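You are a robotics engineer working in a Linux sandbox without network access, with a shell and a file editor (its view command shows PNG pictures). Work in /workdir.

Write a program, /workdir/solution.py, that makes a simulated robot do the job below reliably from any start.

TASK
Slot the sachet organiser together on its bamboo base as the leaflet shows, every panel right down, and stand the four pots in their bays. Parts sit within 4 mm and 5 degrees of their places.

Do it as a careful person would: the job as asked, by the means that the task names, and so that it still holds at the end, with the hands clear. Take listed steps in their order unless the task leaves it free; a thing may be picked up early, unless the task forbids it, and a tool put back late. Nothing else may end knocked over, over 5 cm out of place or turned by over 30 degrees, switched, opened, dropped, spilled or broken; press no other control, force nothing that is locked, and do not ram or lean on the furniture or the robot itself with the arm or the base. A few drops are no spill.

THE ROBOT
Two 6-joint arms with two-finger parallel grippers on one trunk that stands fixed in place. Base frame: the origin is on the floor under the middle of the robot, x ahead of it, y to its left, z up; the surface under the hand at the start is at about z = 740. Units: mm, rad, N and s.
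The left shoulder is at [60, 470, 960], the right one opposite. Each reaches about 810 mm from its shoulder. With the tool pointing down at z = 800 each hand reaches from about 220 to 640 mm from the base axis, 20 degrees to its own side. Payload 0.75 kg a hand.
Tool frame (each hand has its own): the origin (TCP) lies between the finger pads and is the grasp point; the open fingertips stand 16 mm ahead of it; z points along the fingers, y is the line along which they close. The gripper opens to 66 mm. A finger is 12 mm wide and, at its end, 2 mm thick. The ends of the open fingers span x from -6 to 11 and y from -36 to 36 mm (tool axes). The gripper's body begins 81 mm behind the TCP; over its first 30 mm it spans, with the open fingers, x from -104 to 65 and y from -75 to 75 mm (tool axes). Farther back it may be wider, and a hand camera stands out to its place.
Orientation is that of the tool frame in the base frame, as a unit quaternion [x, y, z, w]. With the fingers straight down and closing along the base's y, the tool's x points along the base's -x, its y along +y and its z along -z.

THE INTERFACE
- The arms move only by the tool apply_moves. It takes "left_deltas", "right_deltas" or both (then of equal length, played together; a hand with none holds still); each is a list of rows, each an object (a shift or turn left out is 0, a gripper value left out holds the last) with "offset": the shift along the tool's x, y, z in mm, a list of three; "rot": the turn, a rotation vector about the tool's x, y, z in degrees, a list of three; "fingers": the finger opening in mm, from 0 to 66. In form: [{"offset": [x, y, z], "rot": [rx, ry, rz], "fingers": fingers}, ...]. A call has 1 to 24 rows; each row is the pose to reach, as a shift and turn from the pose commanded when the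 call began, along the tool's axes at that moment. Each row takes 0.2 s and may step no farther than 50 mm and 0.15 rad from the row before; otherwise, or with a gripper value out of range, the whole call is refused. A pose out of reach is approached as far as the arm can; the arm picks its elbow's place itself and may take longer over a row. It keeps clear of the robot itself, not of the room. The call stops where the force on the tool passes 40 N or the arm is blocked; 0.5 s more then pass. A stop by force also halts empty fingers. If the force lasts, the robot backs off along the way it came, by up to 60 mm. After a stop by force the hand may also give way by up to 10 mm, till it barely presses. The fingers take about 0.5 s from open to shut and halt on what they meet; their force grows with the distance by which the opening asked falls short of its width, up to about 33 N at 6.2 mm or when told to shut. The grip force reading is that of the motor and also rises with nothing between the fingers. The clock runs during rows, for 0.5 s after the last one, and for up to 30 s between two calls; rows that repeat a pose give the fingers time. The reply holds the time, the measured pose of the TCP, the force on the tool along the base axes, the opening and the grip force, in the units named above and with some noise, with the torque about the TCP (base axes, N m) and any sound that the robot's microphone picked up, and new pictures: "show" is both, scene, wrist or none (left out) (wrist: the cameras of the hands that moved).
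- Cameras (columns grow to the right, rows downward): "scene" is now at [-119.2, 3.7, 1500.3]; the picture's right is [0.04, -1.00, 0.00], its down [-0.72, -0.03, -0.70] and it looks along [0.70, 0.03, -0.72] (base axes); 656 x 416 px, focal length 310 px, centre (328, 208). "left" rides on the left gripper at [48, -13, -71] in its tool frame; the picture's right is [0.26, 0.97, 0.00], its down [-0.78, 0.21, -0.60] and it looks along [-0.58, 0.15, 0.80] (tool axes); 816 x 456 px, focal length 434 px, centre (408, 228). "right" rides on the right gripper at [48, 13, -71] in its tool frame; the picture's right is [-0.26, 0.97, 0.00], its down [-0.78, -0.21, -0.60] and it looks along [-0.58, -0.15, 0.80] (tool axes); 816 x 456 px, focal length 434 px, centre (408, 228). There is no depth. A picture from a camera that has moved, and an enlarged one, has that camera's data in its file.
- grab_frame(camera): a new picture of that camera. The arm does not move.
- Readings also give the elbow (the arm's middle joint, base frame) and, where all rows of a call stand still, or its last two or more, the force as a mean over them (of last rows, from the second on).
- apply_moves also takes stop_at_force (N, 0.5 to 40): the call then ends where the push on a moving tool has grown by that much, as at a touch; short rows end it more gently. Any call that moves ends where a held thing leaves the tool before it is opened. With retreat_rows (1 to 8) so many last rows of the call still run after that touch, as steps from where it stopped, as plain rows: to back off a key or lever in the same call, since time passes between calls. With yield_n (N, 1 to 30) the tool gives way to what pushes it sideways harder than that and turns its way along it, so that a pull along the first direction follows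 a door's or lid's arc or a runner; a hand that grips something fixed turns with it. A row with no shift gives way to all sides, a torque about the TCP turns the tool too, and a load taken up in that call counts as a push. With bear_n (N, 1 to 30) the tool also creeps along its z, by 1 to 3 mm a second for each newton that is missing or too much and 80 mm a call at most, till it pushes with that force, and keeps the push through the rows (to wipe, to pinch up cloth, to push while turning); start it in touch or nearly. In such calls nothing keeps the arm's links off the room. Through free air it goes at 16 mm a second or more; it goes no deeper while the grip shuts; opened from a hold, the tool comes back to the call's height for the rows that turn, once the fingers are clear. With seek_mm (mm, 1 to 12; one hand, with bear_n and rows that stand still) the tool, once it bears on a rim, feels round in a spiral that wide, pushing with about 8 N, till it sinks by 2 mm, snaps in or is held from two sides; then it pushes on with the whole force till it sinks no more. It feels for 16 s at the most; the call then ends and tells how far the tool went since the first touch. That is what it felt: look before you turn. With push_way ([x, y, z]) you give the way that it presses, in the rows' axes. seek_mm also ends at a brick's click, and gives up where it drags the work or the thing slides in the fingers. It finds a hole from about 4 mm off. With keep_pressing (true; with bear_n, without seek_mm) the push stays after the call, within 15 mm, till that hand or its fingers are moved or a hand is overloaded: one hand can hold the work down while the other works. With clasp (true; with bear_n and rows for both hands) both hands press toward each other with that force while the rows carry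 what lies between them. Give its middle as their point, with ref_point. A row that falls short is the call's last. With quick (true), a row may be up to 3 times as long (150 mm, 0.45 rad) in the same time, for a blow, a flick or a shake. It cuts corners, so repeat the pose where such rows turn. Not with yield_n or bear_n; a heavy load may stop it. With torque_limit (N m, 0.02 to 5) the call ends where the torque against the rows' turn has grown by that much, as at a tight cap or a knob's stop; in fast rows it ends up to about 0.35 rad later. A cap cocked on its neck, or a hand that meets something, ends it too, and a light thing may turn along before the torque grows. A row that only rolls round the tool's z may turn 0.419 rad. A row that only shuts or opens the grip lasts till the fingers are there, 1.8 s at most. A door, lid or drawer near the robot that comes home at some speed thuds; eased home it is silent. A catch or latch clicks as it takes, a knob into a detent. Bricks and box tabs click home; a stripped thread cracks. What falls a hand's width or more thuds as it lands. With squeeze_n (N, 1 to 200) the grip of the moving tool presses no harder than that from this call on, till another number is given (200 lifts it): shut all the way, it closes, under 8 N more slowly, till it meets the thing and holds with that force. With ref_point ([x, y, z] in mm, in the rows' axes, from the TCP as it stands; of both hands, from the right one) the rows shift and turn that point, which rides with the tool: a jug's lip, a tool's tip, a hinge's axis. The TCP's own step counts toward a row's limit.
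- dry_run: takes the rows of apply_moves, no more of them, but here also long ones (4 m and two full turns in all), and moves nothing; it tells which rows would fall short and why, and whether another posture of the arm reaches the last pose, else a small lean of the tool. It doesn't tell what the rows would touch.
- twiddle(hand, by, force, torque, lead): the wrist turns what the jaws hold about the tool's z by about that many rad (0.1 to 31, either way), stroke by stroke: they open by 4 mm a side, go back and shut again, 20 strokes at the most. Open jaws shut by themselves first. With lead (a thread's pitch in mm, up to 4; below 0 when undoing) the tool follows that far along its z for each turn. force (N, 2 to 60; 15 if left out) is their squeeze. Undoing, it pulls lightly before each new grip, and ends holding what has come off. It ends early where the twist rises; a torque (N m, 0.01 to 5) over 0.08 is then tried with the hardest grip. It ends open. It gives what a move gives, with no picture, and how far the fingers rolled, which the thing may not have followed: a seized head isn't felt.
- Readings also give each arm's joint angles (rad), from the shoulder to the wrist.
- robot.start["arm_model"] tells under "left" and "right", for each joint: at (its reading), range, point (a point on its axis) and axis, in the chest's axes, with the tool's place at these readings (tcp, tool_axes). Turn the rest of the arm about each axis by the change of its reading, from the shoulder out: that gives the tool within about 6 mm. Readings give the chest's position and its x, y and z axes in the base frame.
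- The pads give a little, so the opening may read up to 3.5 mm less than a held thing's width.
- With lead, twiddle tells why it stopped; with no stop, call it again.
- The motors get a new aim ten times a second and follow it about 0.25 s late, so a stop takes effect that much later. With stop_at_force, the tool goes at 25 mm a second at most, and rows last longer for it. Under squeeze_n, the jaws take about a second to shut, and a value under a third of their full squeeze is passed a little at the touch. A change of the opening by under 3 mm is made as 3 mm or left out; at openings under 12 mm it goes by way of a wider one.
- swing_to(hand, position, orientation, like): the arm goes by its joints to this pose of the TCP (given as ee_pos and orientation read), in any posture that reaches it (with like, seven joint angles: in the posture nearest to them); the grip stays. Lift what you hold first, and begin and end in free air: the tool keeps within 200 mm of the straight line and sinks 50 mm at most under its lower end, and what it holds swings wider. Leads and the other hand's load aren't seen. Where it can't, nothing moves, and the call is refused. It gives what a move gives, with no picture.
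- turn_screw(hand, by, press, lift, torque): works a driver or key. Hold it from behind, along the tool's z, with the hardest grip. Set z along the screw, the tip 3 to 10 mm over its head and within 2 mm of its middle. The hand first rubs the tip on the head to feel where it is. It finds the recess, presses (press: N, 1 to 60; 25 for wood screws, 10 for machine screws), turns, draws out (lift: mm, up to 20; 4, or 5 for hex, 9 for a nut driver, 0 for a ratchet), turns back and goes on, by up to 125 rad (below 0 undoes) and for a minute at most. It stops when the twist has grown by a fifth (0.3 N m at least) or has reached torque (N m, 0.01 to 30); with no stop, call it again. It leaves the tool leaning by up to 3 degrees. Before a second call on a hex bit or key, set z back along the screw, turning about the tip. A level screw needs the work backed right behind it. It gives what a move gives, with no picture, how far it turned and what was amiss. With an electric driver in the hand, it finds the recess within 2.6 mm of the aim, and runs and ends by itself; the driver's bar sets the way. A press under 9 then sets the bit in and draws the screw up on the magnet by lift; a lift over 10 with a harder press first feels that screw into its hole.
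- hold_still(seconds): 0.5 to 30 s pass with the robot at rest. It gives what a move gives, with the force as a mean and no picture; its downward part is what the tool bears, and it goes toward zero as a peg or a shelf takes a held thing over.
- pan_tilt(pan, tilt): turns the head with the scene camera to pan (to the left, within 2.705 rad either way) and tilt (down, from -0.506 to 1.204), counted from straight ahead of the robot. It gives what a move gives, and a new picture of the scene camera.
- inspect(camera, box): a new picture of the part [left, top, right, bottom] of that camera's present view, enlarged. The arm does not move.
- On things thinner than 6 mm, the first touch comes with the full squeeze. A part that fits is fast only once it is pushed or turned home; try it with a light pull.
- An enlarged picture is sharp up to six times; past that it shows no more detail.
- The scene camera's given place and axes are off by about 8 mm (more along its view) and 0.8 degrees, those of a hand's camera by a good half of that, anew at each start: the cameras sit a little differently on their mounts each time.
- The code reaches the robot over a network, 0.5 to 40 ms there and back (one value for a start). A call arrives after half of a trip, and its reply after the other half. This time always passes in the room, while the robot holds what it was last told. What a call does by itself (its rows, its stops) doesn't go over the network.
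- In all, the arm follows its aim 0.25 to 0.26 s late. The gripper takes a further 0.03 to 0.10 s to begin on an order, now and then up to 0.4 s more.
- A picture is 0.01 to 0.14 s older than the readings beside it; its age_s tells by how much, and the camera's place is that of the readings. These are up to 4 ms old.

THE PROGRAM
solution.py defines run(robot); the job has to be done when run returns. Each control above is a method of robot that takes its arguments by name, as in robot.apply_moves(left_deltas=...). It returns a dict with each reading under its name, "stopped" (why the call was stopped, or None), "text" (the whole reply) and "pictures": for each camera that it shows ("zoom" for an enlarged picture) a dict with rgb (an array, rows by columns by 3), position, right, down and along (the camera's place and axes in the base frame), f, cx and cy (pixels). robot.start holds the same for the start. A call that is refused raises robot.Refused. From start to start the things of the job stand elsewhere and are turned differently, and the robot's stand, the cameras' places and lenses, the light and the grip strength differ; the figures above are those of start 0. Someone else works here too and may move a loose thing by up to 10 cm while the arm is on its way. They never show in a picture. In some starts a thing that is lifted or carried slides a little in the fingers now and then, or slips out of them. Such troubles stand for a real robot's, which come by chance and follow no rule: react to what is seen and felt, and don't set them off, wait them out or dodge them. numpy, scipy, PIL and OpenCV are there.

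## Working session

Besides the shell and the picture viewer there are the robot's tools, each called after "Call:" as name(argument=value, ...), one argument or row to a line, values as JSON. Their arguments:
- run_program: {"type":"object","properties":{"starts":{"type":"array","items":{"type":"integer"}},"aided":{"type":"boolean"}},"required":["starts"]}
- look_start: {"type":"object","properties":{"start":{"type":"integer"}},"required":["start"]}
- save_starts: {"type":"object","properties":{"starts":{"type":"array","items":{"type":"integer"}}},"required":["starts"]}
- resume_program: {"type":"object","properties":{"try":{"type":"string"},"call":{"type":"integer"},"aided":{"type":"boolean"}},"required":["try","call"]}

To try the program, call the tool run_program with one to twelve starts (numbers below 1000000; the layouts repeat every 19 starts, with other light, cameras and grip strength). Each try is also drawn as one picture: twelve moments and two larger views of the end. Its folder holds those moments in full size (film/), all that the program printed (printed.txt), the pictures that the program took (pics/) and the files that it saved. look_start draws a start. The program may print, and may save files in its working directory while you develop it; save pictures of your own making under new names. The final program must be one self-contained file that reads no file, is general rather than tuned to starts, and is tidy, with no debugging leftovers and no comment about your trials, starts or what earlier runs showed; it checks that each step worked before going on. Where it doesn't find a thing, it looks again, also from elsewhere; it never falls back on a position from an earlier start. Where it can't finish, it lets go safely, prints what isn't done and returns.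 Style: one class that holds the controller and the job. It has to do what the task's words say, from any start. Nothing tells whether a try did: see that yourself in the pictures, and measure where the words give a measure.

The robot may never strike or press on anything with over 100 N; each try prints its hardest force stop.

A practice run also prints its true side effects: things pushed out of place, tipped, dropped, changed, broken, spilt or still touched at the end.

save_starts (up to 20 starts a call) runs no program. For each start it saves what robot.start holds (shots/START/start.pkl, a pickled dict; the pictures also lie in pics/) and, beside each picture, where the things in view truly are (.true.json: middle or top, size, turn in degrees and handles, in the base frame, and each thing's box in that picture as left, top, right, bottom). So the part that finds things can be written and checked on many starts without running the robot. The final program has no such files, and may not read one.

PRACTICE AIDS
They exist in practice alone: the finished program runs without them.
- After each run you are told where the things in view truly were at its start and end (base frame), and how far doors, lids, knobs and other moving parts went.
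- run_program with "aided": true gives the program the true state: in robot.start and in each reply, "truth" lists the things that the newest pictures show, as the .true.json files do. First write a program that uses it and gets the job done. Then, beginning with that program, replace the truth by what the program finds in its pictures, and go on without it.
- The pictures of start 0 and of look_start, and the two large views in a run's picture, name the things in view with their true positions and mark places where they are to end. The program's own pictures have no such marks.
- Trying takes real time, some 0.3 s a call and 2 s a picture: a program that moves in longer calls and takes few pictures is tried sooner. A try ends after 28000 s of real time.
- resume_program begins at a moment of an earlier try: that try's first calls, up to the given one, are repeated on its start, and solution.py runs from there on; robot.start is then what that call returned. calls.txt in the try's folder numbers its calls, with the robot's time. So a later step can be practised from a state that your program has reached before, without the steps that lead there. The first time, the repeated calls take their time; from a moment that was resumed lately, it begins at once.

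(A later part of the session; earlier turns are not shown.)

```bash
cd /workdir && cat src/i_move.py
```

```text
    # ------------------------------------------------------------------ checking by sight

    def look(self, cameras, points, things, free, wanted):
        """Fits the things to close views of the points, and corrects the hands that took part.

        Each of the wanted groups of things has to be confirmed, if need be with wider spreads.
        """
        hands = [hand for hand in self.hands.values() if hand.camera in cameras]
        views = [self.snap(camera, points) for camera in cameras]
        loose = [(hand.tool, spread(1, 1, 1, 0.25, 0.25, 0.25)) for hand in hands]
        before = [(node, node.T) for node, _ in free + loose]
        for widen, guesses, share in ((1, 60, 0.5), (3, 150, 0.38)):
            result = self.fit(views, things, [(node, widen * basis) for node, basis in free] + loose, guesses)
            missing = [group[0].name for group in wanted if not self.confirmed(result, group, share)]
            if not missing:
                for hand in hands:
                    hand.correction = hand.tool.T @ inverse(self.tool_at(hand, hand.q)) @ hand.correction
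                return result
            for node, T in before:
                node.T = T
        raise Trouble(f"the {missing[0]} is not seen where it should be")

    @staticmethod
    def stands_on_table(thing):
        return thing.parent is None and thing.T[2, 2] > 1 - 1e-9

    @staticmethod
    def tumble(part, shift, turn):
        """A spread in all directions about a part's middle, as twists in its own frame."""
        twists = spread(shift, shift, shift, 2 * turn, turn, turn)
        twists[:3] += np.cross(part.shape.middle, twists[3:].T).T
        return twists

    def freedom(self, root, shift):
        """How a thing that rides on no other may lie off its place in the model."""
        return spread(shift, shift, yaw=shift / 2) if self.stands_on_table(root) else self.tumble(root, shift, shift / 2)

    def locate(self, hand, thing):
        """Refines the place of a thing, or of the board that it is in, with the hand's camera."""
        root = thing.parent if thing.parent in self.things else thing
        family = self.family(root)
        self.look([hand.camera, self.head], self.outline_of(family), family, [(root, self.freedom(root, 4))], [family])

    def watch(self, hand):
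        """Takes a hand to where it looks at the base from its own side."""
        yaws = heading(self.base.T) + 90 - SIDE[hand.name] * np.arange(65, 115, 5)
        poses = [self.viewpoint(hand, self.base.T[:3, 3], yaw, 38, TABLE_Z + 200) for yaw in yaws]
        costs = [self.strain(hand, [T]) + k / 4 for k, T in enumerate(poses)]
        self.travel(hand, poses[np.argmin(costs)], OPEN)

    @staticmethod
    def slack_in_grip(part, *sigmas):
        """The spread of a held part about the fingers' pads, in the part's own frame."""
        return np.array([to_twist(inverse(part.T) @ from_twist(twist) @ part.T) for twist in spread(*sigmas).T]).T

    def sight(self, part):
        """Measures how a part lies over the base and in the fingers; returns how far it is above its seat."""
        panels = [other for other in self.dividers + self.walls if other.parent is self.base and other is not part]
        free = [(panel, spread(roll=0.7) if panel in self.dividers else spread(0.8)) for panel in panels]
        slack = (spread(0.7, 0.7, 2, 0.7, 0.7, 0.5) if part.parent is self.base
                 else self.slack_in_grip(part, 2.5, 0.3, 2.5, 0.5, 2, 0.4))
        round_seat = transform(self.base.T @ part.seat, rectangle(150, 130) @ np.eye(2, 3))
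        self.look([self.left.camera, self.right.camera, self.head], np.vstack([self.outline_of([part]), round_seat]),
                  [self.base, part, *panels], [(self.base, spread(2, 2, yaw=1)), (part, slack), *free],
                  [[self.base], [part]])
        for panel in panels:
            panel.T = panel.seat
        corners = part.shape.corners
        return (transform(inverse(self.base.T @ part.seat) @ self.place_of(part), corners) - corners)[:, 2].max()

    # ------------------------------------------------------------------ taking and putting

    def approach(self, way, part, distance):
        """Brings the open hand this near its hold on a part, and looks where the part is."""
        def near(distance):
            return self.place_of(part) @ self.backed_off(way.hold, distance)

        self.travel(way.hand, near(50), way.hold.grip.opening)
        self.glide(way.hand, near(distance), pace=6, fingers=way.hold.grip.opening)
        self.locate(way.hand, part)
        self.settle(way.hand, near(distance), (3, 2, 6))
        return near(0)

    @staticmethod
    def has_hold(hand):
        return max(hand.hold.grip.width - 4, 1.5) < hand.gap < hand.hold.grip.width + 1.5

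    def grip(self, way, part):
        """Closes a hand on a part, which the fingers then square up."""
        hand, hold = way.hand, way.hold
        self.tried.append((self.place_of(part) @ hold.T)[:3, 3])
        if hold.grip is LAND_GRIP:
            T, out = self.approach(way, part, 4), self.place_of(part)[:3, :3] @ hold.out
            self.feel_for_groove(hand, shifted(T, -5 * out), (0, 0, FINGERTIP), out)
        else:
            T = self.approach(way, part, 30 if part in self.pots else 36)
            self.glide(hand, T, pace=6)
            self.settle(hand, T)
        self.set_fingers(hand, 0)
        hand.hold = hold
        if not self.has_hold(hand):
            self.open_hand(hand)
            if part in self.parts and not self.holder_of(part):
                self.lose(part)
            raise Trouble(f"the {hand.name} hand did not get hold of the {part.name}")
        self.attach(part, hand.tool)
        hand.held, hand.setbacks, self.tried = part, 0, []
        if part is not self.base:
            part.T = from_twist(to_twist(part.T @ hold.T) * [1, 0, 1, 0, 1, 0]) @ inverse(hold.T)

    def take(self, way, part):
        """Picks a part up, unless the hand has it already, and lifts it clear of what it stood in."""
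        if way.hand.held is not part:
            self.grip(way, part)
            self.lift(way.hand, 40)

    def open_hand(self, hand):
        """Eases the hand's push, opens it and draws it back the way it came."""
        hand.held = None
        self.relax(hand)
        self.set_fingers(hand, hand.gap + 3)
        self.set_fingers(hand, hand.hold.grip.opening)
        out = hand.tool.T[:3, :3] @ hand.hold.T[:3, :3].T @ hand.hold.out
        self.lift(hand, 45, UP if out[2] > 0.97 else out)

    def let_go(self, hand, parent):
        """Leaves what a hand holds where it is, riding on the parent."""
        self.attach(hand.held, parent)
        self.open_hand(hand)

    def stand_upright(self, thing, height):
        thing.T = pose(*thing.T[:2, 3], height, heading(thing.T))

    def shift_pot(self, pot, hand, taker, track):
        """Stands a pot on a free part of the table, off the track and where the taker reaches it."""
        spots = []
        for place in self.spare_places(pot, track, {hand, taker}):
            goals = [place @ pose(yaw=bearing(place[:3, 3] - taker.shoulder) + yaw) for yaw in range(0, 360, 90)]
            spots += [goals] if self.effort(taker, pot, goals[0]) < 6 else []
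        if not spots:
            raise Trouble(f"there is no room to stand the {pot.name} aside")
        way = next(filter(None, (self.plan(pot, goals, [hand]) for goals in spots)), None) or self.fetch(pot, spots[0])
        hand = way.hand
        self.park(self.hands[OTHER[hand.name]])
        self.take(way, pot)
        self.travel(hand, shifted(way.goal, [0, 0, 30]) @ inverse(pot.T))
        self.glide(hand, shifted(way.goal, [0, 0, -3]) @ inverse(pot.T), pace=4)
        self.let_go(hand, None)
        self.stand_upright(pot, TABLE_Z)
        self.locate(hand, pot)

    def feel_for_groove(self, hand, entry, point, out=UP):
        """Dips a point that rides on the tool into a groove, a little to either side if it meets the rim.

        At the pose entry the point is in the groove's mouth. Returns the sideways shift at which it went in.
        """
        across = entry[:3, 1]
        for side in (0, 0.8, -0.8, 0, 1.6, -1.6):
            above = shifted(entry, side * across + 3.5 * out)
            self.glide(hand, above, pace=3)
            self.settle(hand, above, (1.2, 0.5, 2), [point], 10)
            self.glide(hand, shifted(entry, side * across - 6.5 * out), pace=1.2)
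            offset = transform(hand.tool.T, point) - transform(entry, point)
            if offset @ out < -1.8:
                return offset @ across * across
        raise Trouble(f"the {hand.name} hand does not find the groove")

    def draw_base(self, goal):
        """Slides the base to the goal with a fingertip in each of two grooves, if two are free and in reach."""
        way = self.plan(self.base, [goal], self.hands.values())
        if not way:
            return
        hand, height = way.hand, self.base.T[2, 3]
        self.park(self.hands[OTHER[hand.name]])
        self.grip(way, self.base)
        aim = goal
        for _ in range(3):
            self.glide(hand, aim @ inverse(self.base.T), pace=5)
            miss = to_twist(inverse(self.place_of(self.base)) @ goal) * [1, 1, 0, 0, 0, 1]
            if np.abs(miss * [1, 1, 0, 0, 0, 150]).max() < 3:
                break
            aim = aim @ from_twist(miss)
        self.let_go(hand, None)
        self.stand_upright(self.base, height)
        self.locate(hand, self.base)

    # ------------------------------------------------------------------ slotting together

    def tool_over(self, part, height, forward=0.0):
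        """The tool pose that holds a part at this height over its seat, and so much nearer the base's front."""
        return self.base.T @ shifted(part.seat, [0, -forward, height]) @ inverse(part.T)

    def slot_divider(self, hand, part):
        """Puts the tab's rear corner in its groove and then lowers the rest."""
        def tool(*dip):
            return self.base.T @ part.seat @ self.dipped(*dip) @ inverse(part.T)

        side = self.feel_for_groove(hand, tool(0), transform(part.T, TAB_CORNER))
        self.glide(hand, *[shifted(T, side) for T in (tool(7), tool(8, 0), tool(TAB[1] + 6, 0))], pace=2)

    def pass_ledge(self, hand, part, ledge, forward):
        """Lowers a part past a height at which it can catch, drawing back and aiming anew if it does."""
        ends = np.outer((1, -1), part.shape.high * [1, 0, 0])
        for _ in range(4):
            above = self.tool_over(part, ledge + 6, forward)
            self.glide(hand, above, pace=4)
            self.settle(hand, above, (1.2, 1.2, 4), transform(part.T, ends), 8)
            self.glide(hand, self.tool_over(part, ledge - 10, forward), pace=2.5)
            if self.sight(part) < ledge - 4:
                return
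            self.relax(hand)
            self.glide(hand, shifted(hand.tool.T, [0, 0, HOVER]), pace=4)
            self.sight(part)
        raise Trouble(f"the {part.name} catches on its way down")

    def lower_in(self, hand, part):
        """Lowers a wall or a pot straight into its place."""
        ledges = (((WALLS["tall"][0], 0.8), (WALLS["low"][0], -0.8)) if part in self.pots
                  else ((part.shape.high[1], 0), (part.shape.high[1] / 2, 0)))
        for ledge, forward in ledges:
            self.pass_ledge(hand, part, ledge, forward)
        self.glide(hand, self.tool_over(part, -4), pace=4)

    def put_in(self, part):
        """Takes a part to its place, lets go once it is seen to be down, and looks that it stays so."""
        if part not in self.things:
            raise Trouble(f"the {part.name} is not to be found")
        way = self.fetch(part, self.goals_of(part), self.entry(part))
        hand, part.seat = way.hand, inverse(self.base.T) @ way.goal
        self.watch(self.hands[OTHER[hand.name]])
        self.take(way, part)
        self.travel(hand, way.goal @ self.entry(part) @ inverse(part.T))
        self.sight(part)
        (self.slot_divider if part in self.dividers else self.lower_in)(hand, part)
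        if self.sight(part) > 4:
            raise Trouble(f"the {part.name} does not go down")
        self.let_go(hand, self.base)
        if self.sight(part) > 2.5:
            raise Trouble(f"the {part.name} is not right down")
        part.T, part.done = part.seat, True
```

```bash
cd /workdir && cat src/j_fallen.py src/k_relay.py
```

```text
    # ------------------------------------------------------------------ finding what has fallen

    def lose(self, part):
        """Takes a part out of the model until it is found again."""
        self.attach(part, None)
        self.things, part.done = [thing for thing in self.things if thing is not part], False

    def views_round(self, spot, height):
        """Views of a spot on the table from each empty hand, from two sides, and from the head."""
        views = []
        for hand in [hand for hand in self.hands.values() if not hand.held]:
            for swing, tilt in ((30, 0), (-30, 12)):
                yaw = bearing(spot - hand.shoulder) + swing
                self.travel(hand, self.viewpoint(hand, spot, yaw, tilt, TABLE_Z + height), OPEN)
                view = self.snap(hand.camera)
                self.fit([view], [self.table, *self.things], [(hand.tool, spread(1, 1, 1, 0.25, 0.25, 0.25))])
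                view.camera = self.node(hand.name, self.place_of(hand.camera))
                views.append(view)
            self.park(hand)
        free = [(view.camera, spread(0.7, 0.7, 0.7, 0.15, 0.15, 0.15)) for view in views]
        free += [(thing, self.freedom(thing, 2)) for thing in self.things if thing.parent is None]
        views.append(self.snap(self.head, [spot, spot + 100 * UP], 230))
        self.fit(views, [self.table, *self.things], free, 60)
        return views

    def covered(self, view, things):
        """The pixels that the things cover."""
        mask = np.zeros(view.size[::-1], np.uint8)
        for thing in things:
            pixel = self.project(view, transform(self.place_of(thing), thing.shape.corners))[0]
            cv2.fillConvexPoly(mask, cv2.convexHull(np.clip(pixel, -3e4, 3e4).astype(np.int32)), 1)
        return cv2.dilate(mask, np.ones((3, 3))) > 0

    def evidence(self, view, part):
        """For each pixel: how far it speaks for or against the part, its lettering, and the depth of what is known."""
        pixel, distance = self.project(view, self.surface_of(self.things))
        inside = ((pixel >= 0) & (pixel < view.size)).all(axis=1) & (distance > 1)
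        depth = np.full(view.size[::-1], 1e4, np.float32)
        np.minimum.at(depth, tuple(pixel[inside].astype(int).T[::-1]), distance[inside] + 8)
        depth = np.minimum(cv2.erode(depth, np.ones((7, 7))), view.robot_depth)
        if part in self.pots:
            votes = 2 * self.colour_maps(view)[part.shape.colour] - 1
        else:
            eye, pixels = self.place_of(view.camera), np.indices(view.size).T
            rays = np.dstack([(pixels - view.centre) / view.f, np.ones_like(depth)]) @ eye[:3, :3].T
            table = self.inset(eye[:3, 3] + rays * (TABLE_Z - eye[2, 3]) / np.minimum(rays[..., 2:], -1e-6)) > 3
            light = view.rgb.max(axis=2)
            votes = np.interp(light / np.median(light[table & (depth > 9e3)]), (0.25, 0.5, 0.75), (1, 0, -1))
            explained = self.covered(view, [thing for thing in self.things if thing in self.parts])
            votes = np.where(table & ~explained, votes, np.minimum(votes, 0))
        lettering = cv2.morphologyEx(view.rgb.min(axis=2), cv2.MORPH_TOPHAT, np.ones((11, 11)))
        return np.dstack([cv2.GaussianBlur(np.dstack([votes, lettering]).astype(np.float32), (0, 0), 1.2), depth])

    def support_for(self, part, samples, poses, views, channel=0):
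        """For each pose of a part, the evidence in the views at those samples of its skin that they show."""
        points, normals = np.float32(part.shape.skin[samples].T), np.float32(part.shape.normals[samples].T)
        lowest = (poses[:, 2, :3] @ part.shape.corners.T).min(axis=1) + poses[:, 2, 3]
        score = -np.maximum(TABLE_Z - 2 - lowest, 0) / 100
        for view in views:
            eye = self.place_of(view.camera)
            T = np.float32(inverse(eye) @ poses)
            p, n = T[:, :3, :3] @ points + T[:, :3, 3:], T[:, :3, :3] @ normals
            depth = np.maximum(p[:, 2], 50)
            area = np.maximum(-(p * n).sum(axis=1), 0) / np.linalg.norm(p, axis=1)
            area *= (np.linalg.norm(eye[:3, 3] - part.T[:3, 3]) / depth) ** 2
            columns, rows = (np.float32(p[:, k] / depth * view.f + view.centre[k] - 0.5) for k in (0, 1))
            seen = cv2.remap(view.evidence, columns, rows, cv2.INTER_NEAREST)
            score += (seen[..., channel] * (depth < seen[..., 2]) * area).mean(axis=1)
        return score

    def guess_poses(self, part, views, scatter):
        """Breeds the poses whose silhouettes best match the views, from random falls round the part's last place."""
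        middle, count = part.shape.middle, 20000
        turns = self.random.normal(size=(count, 3)) * np.radians([20, 10, 60])
        turns[::3] *= 6
        poses = np.tile(np.eye(4), (count, 1, 1))
        poses[:, :3, :3] = part.T[:3, :3] @ Rotation.from_euler("ZYX", turns).as_matrix()
        poses[:, :2, 3] = transform(part.T, middle)[:2] + self.random.normal(size=(count, 2)) * scatter
        poses[:, :3, 3] -= poses[:, :3, :3] @ middle
        poses[:, 2, 3] = TABLE_Z + self.random.exponential(18, count) - (poses[:, 2, :3] @ part.shape.corners.T).min(1)
        for keep, rounds, size, detail in ((1500, 15, 1, 80), (300, 60, 0.6, 150), (100, 150, 0.3, 300)):
            samples = self.random.choice(len(part.shape.skin), detail, replace=False)
            scores = self.support_for(part, samples, poses, views)
            best = np.argsort(-scores)[:keep]
            poses, scores = poses[best], scores[best]
            for _ in range(rounds):
                steps = self.random.normal(size=(keep, 6)) * size * self.random.random((keep, 6)) ** 2
                moves = np.tile(np.eye(4), (keep, 1, 1))
                moves[:, :3, :3] = Rotation.from_rotvec(steps[:, 3:] * [0.7, 0.4, 0.4]).as_matrix()
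                moves[:, :3, 3] = middle + 30 * steps[:, :3] - moves[:, :3, :3] @ middle
                trials = self.support_for(part, samples, poses @ moves, views)
                poses = np.where((trials > scores)[:, None, None], poses @ moves, poses)
                scores = np.maximum(trials, scores)
        return poses[np.argsort(-scores)]

    def recognise(self, part, views):
        """Finds a part's pose in the views, by its silhouettes and then by its edges; returns whether it is there."""
        def fitted(guess):
            part.T = guess
            results = [self.fit(views, [part], [(part, self.tumble(part, size, size / 2))], 40) for size in (4, 1.5)]
            return Record(T=part.T, result=results[-1])

        def about_middle(**turn):
            return pose(*part.shape.middle, **turn) @ pose(*-part.shape.middle)

        for view in views:
            view.evidence = self.evidence(view, part)
        guesses, outlines = [], []
        for guess in self.guess_poses(part, views, 60):
            outline = transform(guess, part.shape.corners)
            if len(guesses) < 12 and all(other.query(outline)[0].max() > 10 for other in outlines):
                guesses, outlines = guesses + [guess], outlines + [KDTree(outline)]
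        fits = sorted(map(fitted, guesses), key=lambda fit: -fit.result.score)[:3]
        fits += [fitted(fit.T @ about_middle(yaw=45) if part in self.pots else fit.T @ about_middle(roll=180))
                 for fit in fits]
        best = max(fits, key=lambda fit: fit.result.score)
        if part in self.pots:
            ends = np.array([best.T, best.T @ pose(z=POT.height, roll=180)])
            skin = part.shape.skin
            label = np.flatnonzero((np.abs(skin[:, 2] - POT.label) < 3) & (np.abs(skin[:, :2]).min(axis=1) < 14))
            best = fitted(ends[np.argmax(self.support_for(part, label, ends, views, 1))])
        part.T = best.T
        return self.confirmed(best.result, [part], 0.5) and self.inset(transform(part.T, part.shape.middle)) > 0

    def search(self, part):
        """Finds a part that has fallen, in whatever pose it lies, and notes any that it has knocked away."""
        last = part.T
        for height, scatter in ((290, 0), (340, 120), (250, 300)):
            part.T = last
            if scatter:
                wide = self.snap(self.head)
                wide.evidence = self.evidence(wide, part)
                part.T = shifted(last, (self.guess_poses(part, [wide], scatter)[0] - last)[:3, 3] * [1, 1, 0])
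            spot = np.r_[transform(part.T, part.shape.middle)[:2], TABLE_Z]
            if self.inset(spot) > -30:
                views = self.views_round(spot, height)
                if self.recognise(part, views):
                    break
        else:
            part.T = last
            return
        self.things.append(part)
        if part in self.pots and part.T[2, 2] > 0.999 and abs(part.T[2, 3] - TABLE_Z) < 4:
            self.stand_upright(part, TABLE_Z)
        for seat in self.seats(part):
            off = transform(inverse(self.base.T @ seat) @ part.T, part.shape.corners) - part.shape.corners
            if np.abs(off[:, 2]).max() < 2.5 and np.abs(off).max() < 5:
                part.parent, part.T, part.seat, part.done = self.base, seat, seat, True
        others = [other for other in self.parts if other in self.things and other is not part]
        seen = self.fit(views, others, [(self.base, spread(0.5, 0.5))], 1).seen
        for other in others:
            if seen[other].count > 80 and seen[other].share < 0.2 and not self.holder_of(other):
                self.lose(other)

    # ------------------------------------------------------------------ picking up and handing over

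    def odd_holds(self, part):
        """Ways to hold a part from any side, and a panel by two of its slots, for when no usual one will do."""
        shape, holds = part.shape, []
        if part in self.pots:
            for z, yaw, angle in product((25, 45, 70, 95), range(0, 360, 90), range(0, 360, 15)):
                T = pose(0, 0, z, yaw, angle) @ pose(z=-FINGERTIP)
                holds.append(Record(T=T, out=-T[:3, 2], grip=POT_GRIP, cost=0.0))
        else:
            margin = cv2.distanceTransform(np.pad(shape.raster, 1), cv2.DIST_L2, 3)[1:-1, 1:-1] / 2
            for row, column in self.random.choice(np.argwhere(margin > 7), 5000):
                x, z = np.array([column, row]) / 2 + shape.low[:2]
                T = pose(x, 0, z, self.random.choice([0, 180]), self.random.uniform(0, 360)) @ pose(z=-FINGERTIP)
                behind = transform(T, [0, 0, -28])[::2]
                if (behind < shape.low[:2]).any() or (behind > shape.high[:2]).any():
                    holds.append(Record(T=T, out=-T[:3, 2], grip=FACE_GRIP, cost=max(16 - margin[row, column], 0) / 4))
            lands = ([(PITCH / 2, 55), (-PITCH / 2, 40)] if part in self.dividers
                     else [(k * PITCH, shape.high[1] / 2 - 10) for k in (-1.5, -0.5, 0.5, 1.5)])
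            for (x, z), side, angle, flip in product(lands, (1, -1), range(-24, 25, 8), (0, 180)):
                T = pose(x, side * (PANEL / 2 + 5), z, 90 * side, angle - 90) @ pose(z=-FINGERTIP, yaw=flip)
                holds.append(Record(T=T, out=np.array([0, side, 0]), grip=LAND_GRIP, cost=3 + abs(angle) / 12))
        for hold in holds:
            hold.cost += np.linalg.norm(transform(hold.T, [0, 0, FINGERTIP]) - shape.middle) / 25
        return holds

    def interference(self, given, taken):
        """What it costs that two hands come near each other while they have these holds on one part."""
        aloft = pose(z=2 * TABLE_Z)
        giver = np.vstack([transform(aloft @ self.backed_off(given, distance), self.hand_points(given.grip.opening))
                           for distance in (0, 45)])
        return self.crowding(taken, [aloft @ self.backed_off(taken, distance) for distance in (0, 50)], giver, 25, 8)

    def detour(self, hand, hold, ways):
        """What it costs to get a part from this hold into the other hand, for one of the ways."""
        most = min(way.cost for way in ways) + 15
        onward = [Record(hold=way.hold, cost=way.cost) for way in ways if way.hand is not hand and way.cost < most]
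        best = self.cheapest(onward, lambda way: self.interference(hold, way.hold))
        return min(best.cost, most) if best else most

    def meeting(self, giver, ways):
        """Where and how the other hand takes a part over: for one of the ways, or to give it back for one."""
        part, taker, given = giver.held, self.hands[OTHER[giver.name]], self.present_hold(giver)
        offers = [(way.hold, way.cost) for way in ways if way.hand is taker]
        spare = [hold for hold in self.odd_holds(part) if hold.grip is not LAND_GRIP and hold.cost < 4]
        offers += [(hold, hold.cost + 6 + self.detour(taker, hold, ways)) for hold in self.random.permutation(spare)[:40]]
        offers = [(hold, cost + self.interference(given, hold)) for hold, cost in offers]
        meetings, others = [], self.surface_round(part)
        for turn in Rotation.random(1500, self.random).as_matrix():
            T = pose(*self.random.uniform((350, -80, TABLE_Z + 200), (430, 80, TABLE_Z + 290)))
            T[:3, :3] = turn
            T = T @ pose(*-part.shape.middle)
            cost = self.strain(giver, [T @ given.T, T @ self.backed_off(given, 50)]) + 3 * (1 + (T @ given.T)[2, 2]) ** 2
            meetings += [Record(hand=taker, hold=hold, T=T, cost=cost + price + 3 * (1 + (T @ hold.T)[2, 2]) ** 2)
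                         for hold, price in offers if cost + price < np.inf]

        def awkwardness(way):
            strain = self.strain(taker, [way.T @ way.hold.T, way.T @ self.backed_off(way.hold, 55)])
            clear = strain < np.inf and min(
                *self.clearance(self.hand_hulls(OPEN, part), [way.T @ given.T], others),
                *self.clearance(self.hand_hulls(OPEN), [way.T @ way.hold.T], others)) > 25
            return strain if clear else np.inf

        way = self.cheapest(meetings, awkwardness)
        if not way or taker.held:
            raise Trouble(f"the hands cannot pass the {part.name} between them")
        return way

    def swing_in_grip(self, hand):
        """Measures how a part lies in the fingers; returns by how many degrees it has swung there."""
        part, before = hand.held, hand.held.T
        views = [self.snap(hand.camera), self.snap(self.head, self.outline_of([part]), 60)]
        swings = [pose(z=FINGERTIP, pitch=angle) @ pose(z=-FINGERTIP) @ before for angle in range(-48, 49, 12)]
        if not self.confirmed(self.best_fit(views, [part], self.slack_in_grip(part, 2, 1, 2, 1, 4, 1), swings), [part]):
            part.T = before
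        return np.degrees(np.linalg.norm(to_twist(inverse(before) @ part.T)[3:]))

    def hand_over(self, giver, ways):
        """Passes a part to the other hand."""
        part = giver.held
        self.park(self.hands[OTHER[giver.name]])
        for _ in range(3):
            way = self.meeting(giver, ways)
            self.travel(giver, way.T @ inverse(part.T))
            if self.swing_in_grip(giver) < 8:
                break
        self.grip(way, part)
        self.open_hand(giver)
        self.get_clear(giver)
        self.park(giver)

    def fetch(self, part, goals, entry=pose(z=40)):
        """The way to take a part to one of the goals; if need be it is first picked up anyhow and handed over."""
        hands = self.hands.values()
        for _ in range(4):
            way = self.plan(part, goals, hands, entry)
            if way:
                return way
            ways = self.ways_to(part, goals, entry, product(hands, self.holds(part)))
            if not ways:
                break
            if self.holder_of(part):
                self.hand_over(self.holder_of(part), ways)
                continue
            picks = [Record(hand=hand, hold=hold, cost=hold.cost + 3 * (1 + (self.place_of(part) @ hold.T)[2, 2]))
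                     for hand, hold in product(hands, self.holds(part) + self.odd_holds(part))]
            least = min(way.cost for way in ways)
            way = self.easiest_pick(part, picks, lambda way: self.detour(way.hand, way.hold, ways) - least)
            if not way:
                self.lose(part)
                raise Trouble(f"no hand can get hold of the {part.name}")
            self.park(self.hands[OTHER[way.hand.name]])
            self.take(way, part)
        raise Trouble(f"no hand can take the {part.name} to its place")
```

```bash
cd /workdir && cat t40.py w2.py x7.py x5.py mk.py dev.py ed.py lg.py; cat /tmp/e4.py; diff /tmp/src_a/h_plan.py src/h_plan.py
```

```text
from w2 import *
import glob,traceback
# carrying hazard in the whole job, dry, on surveyed states of all layouts
class H(Dry):
    def follow(s,hand,corners,pace,fingers=None):
        p=hand.held
        if p in s.parts:
            Q=np.vstack([np.linspace(a,b,8,endpoint=False) for a,b in zip(corners,corners[1:])]+corners[-1:])
            C=np.array([transform(s.tool_at(hand,q)@p.T,p.shape.corners) for q in Q]); t=np.c_[C.mean(1)[:,:2],C[...,2].min(1)]
            r=np.clip((t[1:,2]-780)/80,.03,1)*np.clip(.5-s.inset(t[1:])/400,0,1); d=np.linalg.norm(np.diff(t,axis=0),axis=1)
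            s.acc+=[r@d,d.sum()]; s.top=max(s.top,t[:,2].max()-740); s.track.append(t)
        super().follow(hand,corners,pace,fingers)
    def grip(s,way,part): s.acc=np.zeros(2); s.top=0; s.track=[]; super().grip(way,part)
    def let_go(s,hand,parent):
        p=hand.held; super().let_go(hand,parent)
        if p in s.parts: s.car.append((p.name,hand.name,parent is None,*s.acc,s.top,np.vstack(s.track)))
    def travel(s,*a):
        t=time.time(); super().travel(*a); s.tt+=time.time()-t
fs={}
for f in sorted(glob.glob('runs/0*/ck_prepared.pkl')):
    if int(f[5:8])>=21 or int(f.split('start')[1].split('/')[0])%19 not in fs: fs[int(f.split('start')[1].split('/')[0])%19]=f
tot=[];res={}
for k,f in sorted(fs.items()):
    if sys.argv[2:] and str(k) not in sys.argv[2:]: continue
    o=load(f.split('/')[1],'prepared',H); t=time.time(); o.take_stock=lambda:None; o.car=[]; o.tt=0; o.arranged=False; err=''
    try: o.arrange() if sys.argv[1]=='a' else o.work()
    except Exception as e: err='TROUBLE '+(traceback.format_exc()[-300:] if not isinstance(e,Trouble) else str(e))
    mx=max(float(x.split(' c')[-1]) for x in o.out if x.startswith('grip'))
    sh=[c for c in o.car if c[2]]; rest=[c for c in o.car if not c[2]]; tot.append([sum(c[3] for c in sh),sum(c[3] for c in rest),sum(c[3]/c[4] for c in sh),mx])
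    print('%2d %2.0fs tr%2.0fs'%(k,time.time()-t,o.tt),' '.join('%s%s %3.0f/%3.0f h%3.0f>%.0f,%.0f'%(c[0][0].upper(),c[1][0],c[3],c[4],c[5],*c[6][-1,:2]) for c in sh),'| rest %.0f max c%.1f'%(tot[-1][1],mx),err,flush=True); res[k]=(f,o.car)
print('mean',np.mean(tot,0)); pickle.dump(res,open('/tmp/haz.pkl','wb'))
# load a checkpoint offline
from dev import *
import dev,time
m=module(); globals().update({k:v for k,v in vars(m).items() if k[:2]!='__'}); dev.Record=Record
from PIL import Image
def load(run,name,cls=None):
    o=(cls or Organiser).__new__(cls or Organiser); n,d=pickle.load(open(f'/workdir/runs/{run}/ck_{name}.pkl','rb')); vars(o).update(d); o.n=n
    vars(o).setdefault("tried",[])
    for h in o.hands.values(): vars(h).setdefault("setbacks",0)
    if not hasattr(o,'prepared'):
        reshape(o); o.prepared=True; o.arranged=name!='prepared'; o.parts=[*o.dividers,*o.walls,*o.pots]
        for p in o.parts: p.done=p.parent is o.base
        for h in o.hands.values(): h.hold=None
    return o
def calls(run): return pickle.load(open(f'/workdir/runs/{run}/calls.pkl','rb'))
def reshape(o):
    grooves=[rectangle(*GROOVE,0,(k*PITCH,0)) for k in range(-2,3)]
    o.base.shape=o.block_shape(BASE_SIZE,'bamboo',grooves); o.divider_holder.shape=o.block_shape(DIVIDER_HOLDER.size,'grey'); o.wall_holder.shape=o.block_shape(WALL_HOLDER.size,'grey')
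    for d in o.dividers: d.shape=o.divider_shape()
    for d,k in zip(o.walls,WALLS): d.shape=o.wall_shape(k)
    for d,k in zip(o.pots,POT_COLOURS): d.shape=o.pot_shape(k)
    return o
class Dry(Organiser):
    """no robot: moves are taken as done"""
    out=None
    def note(s,*a): s.out=(s.out or [])+[' '.join(map(str,a))]
    def follow(s,hand,corners,pace,fingers=None):
        hand.q=hand.aim=corners[-1]; hand.tool.T=s.tool_at(hand,hand.q); hand.links=s.forward(hand,hand.q)[1][[1,2,4]]
        if fingers is not None: hand.gap=fingers
    def set_fingers(s,hand,o): hand.gap=o if o else s.want
    def grip(s,way,part): s.want=way.hold.grip.width-1; s.note('grip',way.hand.name[0],'w%d'%way.hold.grip.width,'tilt%.0f'%np.degrees(np.arccos(np.clip(-(s.place_of(part)@way.hold.T)[2,2],-1,1))),'c%.1f'%way.cost); super().grip(way,part)
    def settle(s,hand,T,*a): s.follow(hand,[s.reachable(hand,T)],0)
    def feel_for_groove(s,hand,entry,point,out=UP): s.settle(hand,shifted(entry,-5*out)); return np.zeros(3)
    def locate(s,*a): pass
    def swing_in_grip(s,*a): return 0
    def let_go(s,hand,parent):
        p=hand.held; super().let_go(hand,parent)
        if p in s.pots and parent is None: s.note('%s@%.0f,%.0f in%.0f'%(p.name[0].upper(),*p.T[:2,3],s.inset(p.T[:3,3])))
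    def sight(s,part): return 0
# the job with parts let fall at random moments
exec(open('/workdir/x5.py').read())
class Test(Log):
    rows=None
    def drive(s,hand,path,fingers=None):
        if s.rows is not None and hand.held is s.target:
            if s.rows<len(path):
                k=s.rows; s.rows=None; part=hand.held
                s.say('DROP',part.name,'row',k,'of',len(path),'at',s.tool_at(hand,path[k])[:3,3])
                s.droprows(hand,list(path[:k+3]),k,hand.hold.grip.opening)
                raise Trouble('injected drop')
            s.rows-=len(path)
        super().drive(hand,path,fingers)
    def droprows(s,hand,path,k,opening):
        if k>20: Log.drive(s,hand,path[:k-10]); path=path[k-10:]; k=10
        rows=[]
        for j,q in enumerate(path):
            hand.lag=np.clip(hand.lag+(q-hand.aim)/REVERSAL,-1,1); hand.aim=q; T=s.command_for(hand,q); t=to_twist(inverse(hand.command)@T)
            rows.append({'offset':t[:3].tolist(),'rot':np.degrees(t[3:]).tolist()})
            if j>=k: rows[-1]['fingers']=float(opening)
        s.take_reading(s.robot.apply_moves(**{hand.name+'_deltas':rows})); s.take_command(hand)
    def sight(s,part):
        if s.rows is not None and part is s.target:
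            s.rows=0; h=s.holder_of(part); s.drive(h,[h.aim]*3)
        return super().sight(part)
    def put_in(s,part):
        if not hasattr(s,'drops'):
            g=np.random.default_rng(START); kinds=CFG.get('kinds','dwp')
            s.drops={p:int(g.integers(7,int(CFG.get('last',28)))) for p in [{'d':s.dividers,'w':s.walls,'p':s.pots}[k][g.integers(0,{'d':5,'w':3,'p':4}[k])] for k in kinds]}
        if part in s.drops: s.target,s.rows=part,s.drops.pop(part)
        super().put_in(part)
    def approach(s,way,part,distance):
        if not hasattr(s,'napp'): s.napp=0; s.g=np.random.default_rng(START+1000); s.movedat=int(s.g.integers(1,16))
        s.napp+=1
        if s.napp==s.movedat and CFG.get('moves') and not s.holder_of(part):
            root=part.parent or part
            if s.g.random()<.3 and s.arranged: root=s.base
            if s.stands_on_table(root):
                for k in range(200):
                    a=s.g.uniform(0,6.28); d=s.g.uniform(25,100); T=shifted(root.T@pose(yaw=s.g.normal(0,5)),[d*np.cos(a),d*np.sin(a),0])
                    if s.distance_to(T,root.shape,s.surface_round(root)).min()>10 and s.inset(transform(T,root.shape.corners)).min()>5:
                        s.say('TROUBLE model moved',root.name,T[:2,3]-root.T[:2,3]); root.T=T; break
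        return super().approach(way,part,distance)
def tw(T): return to_twist(T)*[1,1,1,573,573,573]
def tilt_of(T): return np.degrees(np.arccos(np.clip(-T[2,2],-1,1)))
import re
START=int(re.search(r'start(\d+)',os.getcwd())[1])
class Log(Dev):
    def look(s,cameras,points,things,free,wanted):
        s.tag='look'; b=[n.T for n,_ in free]; hs=[h for h in s.hands.values() if h.camera in cameras]; tb=[h.tool.T for h in hs]; n0=s.nfit
        try: return super().look(cameras,points,things,free,wanted)
        finally:
            s.tag=''; r=s.last
            s.say('look%s'%('' if s.nfit==n0+1 else '-WIDE'),*['%s %s'%(n.name[:6],tw(inverse(T)@n.T).round(1)) for (n,_),T in zip(free[:2],b)],*['%s %.1f/%.1f'%(h.name[0],np.linalg.norm(tw(inverse(T)@h.tool.T)[:3]),np.linalg.norm(tw(inverse(T)@h.tool.T)[3:])) for h,T in zip(hs,tb)],'|',' '.join('%.2f/%d'%(v.share,v.count) for v in list(r.seen.values())[:2]),'min %.2f'%min([v.share for v in r.seen.values() if v.count]+[1]))
    def grip(s,way,part):
        hand=way.hand; s.say('TAKE',part.name,hand.name,'w%d tilt %.0f'%(way.hold.grip.width,tilt_of(s.place_of(part)@way.hold.T)),'tips',(way.hold.T@pose(z=16))[:3,3],'cost %.1f'%way.cost)
        try: super().grip(way,part)
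        finally: s.say('grip',hand.name,part.name,hand.gap,s.reading[hand.name+'_grasp_force'])
    def sight(s,part):
        r=super().sight(part); s.say('  sight',part.name,'%.1f'%r,tw(inverse(s.base.T@part.seat)@s.place_of(part)),[s.reading[h+'_contact_force'] for h in HANDS if s.hands[h].held]); return r
    def feel_for_groove(s,hand,entry,point,*a):
        s.feel=(entry,point)
        try: return super().feel_for_groove(hand,entry,point,*a)
        finally: s.feel=None
    def settle(s,hand,T,tolerance=(3,2,3),points=((0,0,0),),tries=4):
        n=s.robot.n; super().settle(hand,T,tolerance,points,tries)
        if tries>4:
            a=T[:3,1]; m=(transform(hand.tool.T,points)-transform(T,points))@np.array([np.cross(a,[0,0,1]),a,[0,0,1]]).T
            s.say('  settle',s.robot.n-n,m.ravel())
    def glide(s,hand,*poses,pace=8.0,fingers=None):
        super().glide(hand,*poses,pace=pace,fingers=fingers)
        if getattr(s,'feel',None) and pace<2:
            e,p=s.feel; d=transform(hand.tool.T,p)-transform(e,p); s.say('  peck side %.1f z %.1f'%(d@e[:3,1],d[2]),s.reading[hand.name+'_contact_force'])
    def truth_of(s,part):
        key={'divider':'organiser divider'}.get(part.name,part.name.split()[0])
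        mid=transform(s.place_of(part),(part.shape.corners.min(0)+part.shape.corners.max(0))/2)
        c=[t for t in s.robot.truth or [] if key in t['name'] and 'holder' not in t['name']]
        if not c: return 'no truth'
        t=min(c,key=lambda t:np.linalg.norm(mid-t['centre'])); return 'model %s tilt %.0f truth %s %s yaw %s tilt %s'%(mid,180-tilt_of(s.place_of(part)),t['name'],t['centre'],t['yaw'],t.get('tilt'))
    def recognise(s,part,views):
        s.views=views; s.fallen=part; s.nv=getattr(s,'nv',0)+1; s.truth=s.robot.truth; s.save('views%d'%s.nv); s.views=None
        r=super().recognise(part,views); T=part.T
        s.tag='rec'; res=s.fit(views,[part],[(part,s.tumble(part,.5,.3))],1); s.tag=''; part.T=T
        s.say('RECOGNISE',part.name,r,s.shares(res),s.truth_of(part)); return r
    def swing_in_grip(s,hand):
        s.tag='swing'; b=hand.held.T; r=super().swing_in_grip(hand); s.tag=''; s.say('SWING %.1f'%r,tw(hand.held.T@inverse(b))); return r
    def lose(s,part): s.say('LOSE',part.name); super().lose(part)
    def hand_over(s,giver,*a): s.say('HANDOVER',giver.name,giver.held.name); s.nh=getattr(s,'nh',0)+1; s.save('over%d'%s.nh); super().hand_over(giver,*a)
    def put_in(s,part):
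        s.np=getattr(s,'np',0)+1; s.say('PUT',part.name); s.save('put%d'%s.np); super().put_in(part)
    def prepare(s): super().prepare(); s.prepared=True; s.save('prepared')
    def work(s):
        try: super().work()
        except Exception as e:
            s.nt=getattr(s,'nt',0)+1; s.say('TROUBLE',repr(e),'at',[f.name for f in traceback.extract_tb(e.__traceback__)][2:]); s.troubled=True; s.save('trouble%d'%s.nt); s.troubled=False; raise
    def take_stock(s):
        s.say('STOCK')
        try: super().take_stock()
        except Exception as e:
            s.nt=getattr(s,'nt',0)+1; s.say('TROUBLE in stock',repr(e),'at',[f.name for f in traceback.extract_tb(e.__traceback__)][2:]); s.troubled=True; s.save('trouble%d'%s.nt); s.troubled=False; raise
    def true_rel(s):
        T=s.robot.truth or []; b=[t for t in T if t['name']=='organiser base']
        if not b: return s.say('no base in truth')
        B=pose(*b[0]['centre'][:2],758,b[0]['yaw']); out=[]
        for t in T:
            p=transform(inverse(B),t['centre'])
            if abs(p[0])<150 and abs(p[1])<90 and t is not b[0]: out.append('%s%s y%d t%s'%(t['name'][:3],p.round(),(t['yaw']-b[0]['yaw']+45)%90-45,t.get('tilt')))
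        s.say('TRUTH',*out)
    def go(s):
        if getattr(s,'troubled',False):
            s.troubled=False
            with suppress(Trouble): s.take_stock()
        s.run(); s.snap(s.head); s.true_rel()
Test=Log
import sys,json
from dev import build
json.dump(dict(a.split('=') for a in sys.argv[2:]),open('/workdir/cfg.json','w'))
open('/workdir/solution.py','w').write(build()+(open('/workdir/devrun.py').read()+open(sys.argv[1]).read() if len(sys.argv)>1 else ''))
import importlib,sys,pickle,numpy as np,cv2,glob,json
np.set_printoptions(precision=2,suppress=True,linewidth=200)
from dump import mont
def build(parts=None):
    fs=sorted(glob.glob('/workdir/src/[a-z]_*.py'))
    if parts: fs=[f for f in fs if f.split('/')[-1][0] in parts]
    return ''.join(open(f).read() for f in fs)
def module(parts=None):
    import types
    m=types.ModuleType('sol'); open('/tmp/sol_dev.py','w').write(build(parts)); exec(compile(build(parts),'/tmp/sol_dev.py','exec'),m.__dict__); return m
def draw(o,view,res=None,things=None,gamma=0.7,S=1):
    im=(255*(np.clip(view.rgb,0,255)/255)**gamma).astype(np.uint8)
    im=cv2.resize(im,None,fx=S,fy=S,interpolation=cv2.INTER_CUBIC)
    gs=[g for g in res.groups if g.view is view] if res else [o.visible_edges(view,t,o.robot_depth(view)) for t in things]
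    for g in gs:
        p=o.project(view,g.points)[0]
        for k,q in enumerate(p):
            f=g.found[k] if res else True
            c=((0,200,255) if g.crease[k] else (0,255,0)) if f else ((255,0,255) if g.crease[k] else (255,0,0))
            cv2.circle(im,(int((q[0]*S-.5)*8),int((q[1]*S-.5)*8)),8,c,-1,cv2.LINE_AA,3)
    return im
def log(run): return pickle.load(open(f'/workdir/runs/{run}/log.pkl','rb'))
def mkrec(): return Record()
def sub(f,a,b):
    f='/workdir/src/'+f if '/' not in f else f
    s=open(f).read(); assert s.count(a)==1,(f,a,s.count(a)); open(f,'w').write(s.replace(a,b))
import sys,re
# the recoveries in a run's log, in short
for run in sys.argv[1:]:
    print('==',run); on=False; n=0
    for l in open(f'runs/{run}/log.txt'):
        l=l.rstrip(); w=l.split()[2] if len(l.split())>2 else ''
        if w in('DROP','TROUBLE'): on=True
        if on and w in('DROP','TROUBLE','RECOGNISE','HANDOVER','SWING','TAKE','grip','LOSE') and 'injected' not in l:
            if w=='LOSE' and n==0: n=1; continue
            if n<24: print(re.sub(r'\s+',' ',re.sub(r"'(put_in|glide|grip)', '\1'",r"'\1'",l).replace('organiser ','').replace("the commanded pose is now the measured one",''))[:210])
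            n+=1
        if w=='sight' and l.endswith('[]'):
            if on: print('   ->',l[:90])
            on=False; n=0
from ed import sub
sub('h_plan.py','''        cost = np.linalg.norm(places - self.place_of(part)[:3, 3], axis=1) / 300
''','''        way = np.linspace(self.place_of(part)[:2, 3], places[:, :2], 25)
        distance = np.linalg.norm(way[-1] - way[0], axis=1)
        blocked = KDTree(taken[0][taken[0][:, 2] > TABLE_Z + 25, :2]).query(way[3:])[0].min(axis=0) < 50
        cost = np.where(blocked, distance / 300, -distance / 300)
''')
163c163,166
<         cost = np.linalg.norm(places - self.place_of(part)[:3, 3], axis=1) / 300
---
>         way = np.linspace(self.place_of(part)[:2, 3], places[:, :2], 25)
>         distance = np.linalg.norm(way[-1] - way[0], axis=1)
>         blocked = KDTree(taken[0][taken[0][:, 2] > TABLE_Z + 25, :2]).query(way[3:])[0].min(axis=0) < 50
>         cost = np.where(blocked, distance / 300, -distance / 300)
```

```bash
cd /workdir && cp /tmp/src_a/h_plan.py src/h_plan.py && diff -r /tmp/src_a src; cat devrun.py; ls runs | tail -40 | tr '\n' ' '; grep -h ' look' runs/024_start7[23]/log.txt | grep -B1 -A3 WIDE | head -40
```

```text
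# ---------------------------------------------------------------- development wrapper
import sys, os, pickle, time, json, traceback
sys.path.insert(0,'/workdir')
from dev import draw
from PIL import Image
np.set_printoptions(precision=1,suppress=True,linewidth=200)
CFG=json.load(open('/workdir/cfg.json'))
class Proxy:
    def __init__(s,robot): s._r=robot; s.start=robot.start; s.Refused=robot.Refused; s.n=0; s.truth=robot.start.get('truth'); s.log=[]; s.t=robot.start.get('time_s',0)
    def __getattr__(s,k):
        f=getattr(s._r,k)
        def g(**kw):
            r=f(**kw); s.n+=1; s.t=r.get('time_s',s.t)
            if r.get('truth'): s.truth=r['truth']
            s.log.append((s.n,k,kw,{a:b for a,b in r.items() if a not in('pictures',)}))
            return r
        return g
class Pk(pickle.Pickler):
    def reducer_override(s,o):
        if type(o).__name__=='Record' and not isinstance(o,type): return (mkrec,(),dict(vars(o)))
        return NotImplemented
import dev
dev.Record=Record; mkrec=dev.mkrec
class Dev(Organiser):
    nfit=0; tag=''
    def say(s,*a):
        with open('log.txt','a') as f: print('[%d %.0fs]'%(s.robot.n,s.robot.t),*a,file=f)
    def fit(s,views,things,free,guesses=24):
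        r=super().fit(views,things,free,guesses); s.nfit+=1; s.last=r
        if s.tag and hasattr(r,'groups'):
            os.makedirs('ov',exist_ok=True)
            for k,v in enumerate(views): Image.fromarray(draw(s,v,r)).save('ov/%04d_%03d_%s_%s.jpg'%(s.robot.n,s.nfit,s.tag,v.camera.name),quality=88)
        return r
    def shares(s,r): return ' '.join('%s %.2f/%d'%(t.name.replace(' ','_'),v.share,v.count) for t,v in r.seen.items() if v.count)
    def save(s,name):
        d={k:v for k,v in vars(s).items() if k not in('robot','last')}; d['reading']={k:v for k,v in s.reading.items() if k!='pictures'}
        with open('ck_%s.pkl'%name,'wb') as f: Pk(f).dump((s.robot.n,d))
        s.say('checkpoint',name)
    @classmethod
    def make(cls,robot):
        p=Proxy(robot)
        if not CFG.get('resume'): return cls(p)
        s=cls.__new__(cls); p.n,d=pickle.load(open(CFG['resume'],'rb')); vars(s).update(d); s.robot=p; return s
def run(robot):
    s=Test.make(robot)
    try: s.go()
    except Exception as e:
        s.say(traceback.format_exc()); s.save('end'); print('EXC',repr(e),'after',getattr(s,'stage',[''])[-1:])
    pickle.dump(s.robot.log,open('calls.pkl','wb'))
019_start34 019_start38 019_start39 019_start41 019_start44 019_start45 020_start0 021_start46 021_start47 021_start48 021_start49 021_start50 021_start51 021_start52 021_start53 021_start54 021_start55 022_start56 022_start57 022_start58 022_start59 022_start60 022_start61 022_start62 022_start63 022_start64 022_start65 022_start66 022_start67 023_start68 023_start69 023_start70 024_start56 024_start57 024_start61 024_start62 024_start64 024_start71 024_start72 024_start73 [361 586s] look base [0.1 0.  0.  0.  0.  0.1] divide [-1.2 -1.1  1.2 -5.6  2.5  2.1] l 1.6/3.4 r 0.9/0.9 | 0.90/528 0.77/311 min 0.61
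[366 597s] look-WIDE wall h [-40.2  19.8   0.    0.    0.   13.2] r 0.5/2.4 | 0.60/187 0.64/132 min 0.60
[380 618s] look base [-0.3  0.   0.   0.   0.   0.9] tall w [-1.2 -1.3  0.4 -4.3  0.8 -4.6] l 0.7/1.8 r 1.6/1.8 | 0.81/392 0.59/538 min 0.59
[393 632s] look base [-0.  -0.2  0.   0.   0.  -0.7] tall w [ 0.6  0.1 -0.7 -0.4 -2.   3.4] l 0.4/1.1 r 0.8/0.5 | 0.83/425 0.56/516 min 0.56
[402 642s] look base [-0.2  0.3  0.   0.   0.   0.9] tall w [-0.3  0.5  0.2  0.7 -2.5  2.6] l 0.6/1.6 r 0.4/1.0 | 0.78/493 0.56/406 min 0.56
--
[416 659s] look wall h [0.1 0.1 0.  0.  0.  0.4] r 0.6/3.0 | 0.43/212 0.64/176 min 0.43
[428 676s] look-WIDE base [ 0.1 -0.   0.   0.   0.  -0.2] low wa [ 2.5 -0.6  2.  -0.4  1.3 -3.7] l 0.2/1.8 r 1.0/3.2 | 0.81/694 0.42/518 min 0.42
[441 694s] look-WIDE base [-0.  -0.3  0.   0.   0.   0.2] low wa [-0.2 -0.7 -0.5 -1.   8.9 -5.7] l 0.7/1.3 r 1.0/1.8 | 0.83/726 0.49/502 min 0.49
[451 706s] look-WIDE base [-0.3  0.2  0.   0.   0.   0.2] low wa [ 1.7  0.3  0.9 -1.4 -9.7  3.7] l 0.8/1.5 r 0.6/5.5 | 0.79/697 0.48/413 min 0.48
[455 711s] look-WIDE base [-0.2  0.4  0.   0.   0.   0.9] low wa [-11.6   0.1  -0.5  -1.5   0.6   3.2] l 0.6/1.1 r 1.2/4.1 | 0.80/744 0.46/338 min 0.46
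[461 719s] look base [ 0.2 -0.5  0.   0.   0.  -2.2] low wa [ 1.5 -1.7 -0.9 -5.7  5.1 -4.7] l 0.5/1.6 r 0.9/4.1 | 0.81/723 0.55/435 min 0.55
[465 726s] look wall h [ 0.2 -0.8  0.   0.   0.  -1.7] r 0.9/2.3 | 0.60/238 0.63/121 min 0.60
[480 753s] look base [-0.   0.1  0.   0.   0.  -0.9] | 0.81/338 0.86/71 min 0.49
[481 753s] look divide [-0.6  0.6  0.   0.   0.   1.2] | 0.99/164 min 0.99
[482 753s] look-WIDE wall h [0. 0. 0. 0. 0. 0.] | 0.35/206 min 0.35
[485 753s] look green  [-0.3 -0.1  0.   0.   0.  -3.8] | 1.00/105 min 1.00
[486 753s] look blue p [ 1.3 -0.3  0.   0.   0.   5.4] | 0.96/80 min 0.96
[487 753s] look red po [ 1.  -1.5  0.   0.   0.   1.8] | 0.96/110 min 0.96
--
[1135 2001s] look wall h [ 0.1  2.2  0.   0.   0.  -1. ] | 0.78/206 min 0.78
[1136 2001s] look-WIDE yellow [0. 0. 0. 0. 0. 0.] | 0.85/13 min 0.85
[1200 2150s] look base [-0.3  0.5  0.   0.   0.   1.1] | 0.85/319 0.89/88 min 0.28
[1201 2150s] look divide [-0.   0.5  0.   0.   0.  -0. ] | 0.99/164 min 0.99
[1202 2150s] look wall h [ 0.4  2.4  0.   0.   0.  -1.9] | 0.77/206 min 0.77
--
[1476 2765s] look wall h [ 0.3  2.5  0.   0.   0.  -3. ] | 0.77/206 min 0.77
[1528 2891s] look-WIDE tall w [0. 0. 0. 0. 0. 0.] r 0.0/0.0 | 0.23/154 min 0.23
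[1534 2903s] look base [-0.3  0.4  0.   0.   0.   0.8] | 0.89/294 0.90/88 min 0.33
[1535 2903s] look divide [ 0.1  0.5  0.   0.   0.  -0.1] | 1.00/164 min 1.00
[1536 2903s] look wall h [ 0.6  2.1  0.   0.   0.  -1.7] | 0.83/183 min 0.83
[1537 2903s] look-WIDE tall w [  0.6  -4.2   0.4 -23.8  -2.2 -11.5] | 0.40/95 min 0.40
[1566 2971s] look base [-0.2  0.5  0.   0.   0.   1.1] | 0.86/319 0.88/88 min 0.31
[1567 2971s] look divide [ 0.5  0.5  0.   0.   0.  -1.1] | 1.00/164 min 1.00
[1568 2971s] look wall h [ 0.5  2.   0.   0.   0.  -2.6] | 0.77/206 min 0.77
--
[165 263s] look base [ 0.  -0.1  0.   0.   0.  -0. ] divide [  0.    0.    0.1 -12.8  -1.5  -0.5] l 0.5/1.5 r 0.1/0.2 | 1.00/992 0.86/376 min 0.86
[169 268s] look-WIDE divide [ -9.8  15.2   0.    0.    0.  -42.1] l 0.8/2.9 | 0.48/127 0.86/214 min 0.00
[178 283s] look base [ 0.   0.   0.   0.   0.  -0.2] divide [ 0.6 -0.1 -0.4 -0.8  0.1  1.7] l 0.4/2.2 r 2.4/2.8 | 0.98/1155 0.77/297 min 0.77
[187 299s] look base [ 0.1  0.2  0.   0.   0.  -0.2] divide [-0.8  1.3  0.3 13.9  5.6  3.1] l 0.3/3.3 r 0.3/0.6 | 0.96/1101 0.77/240 min 0.77
```

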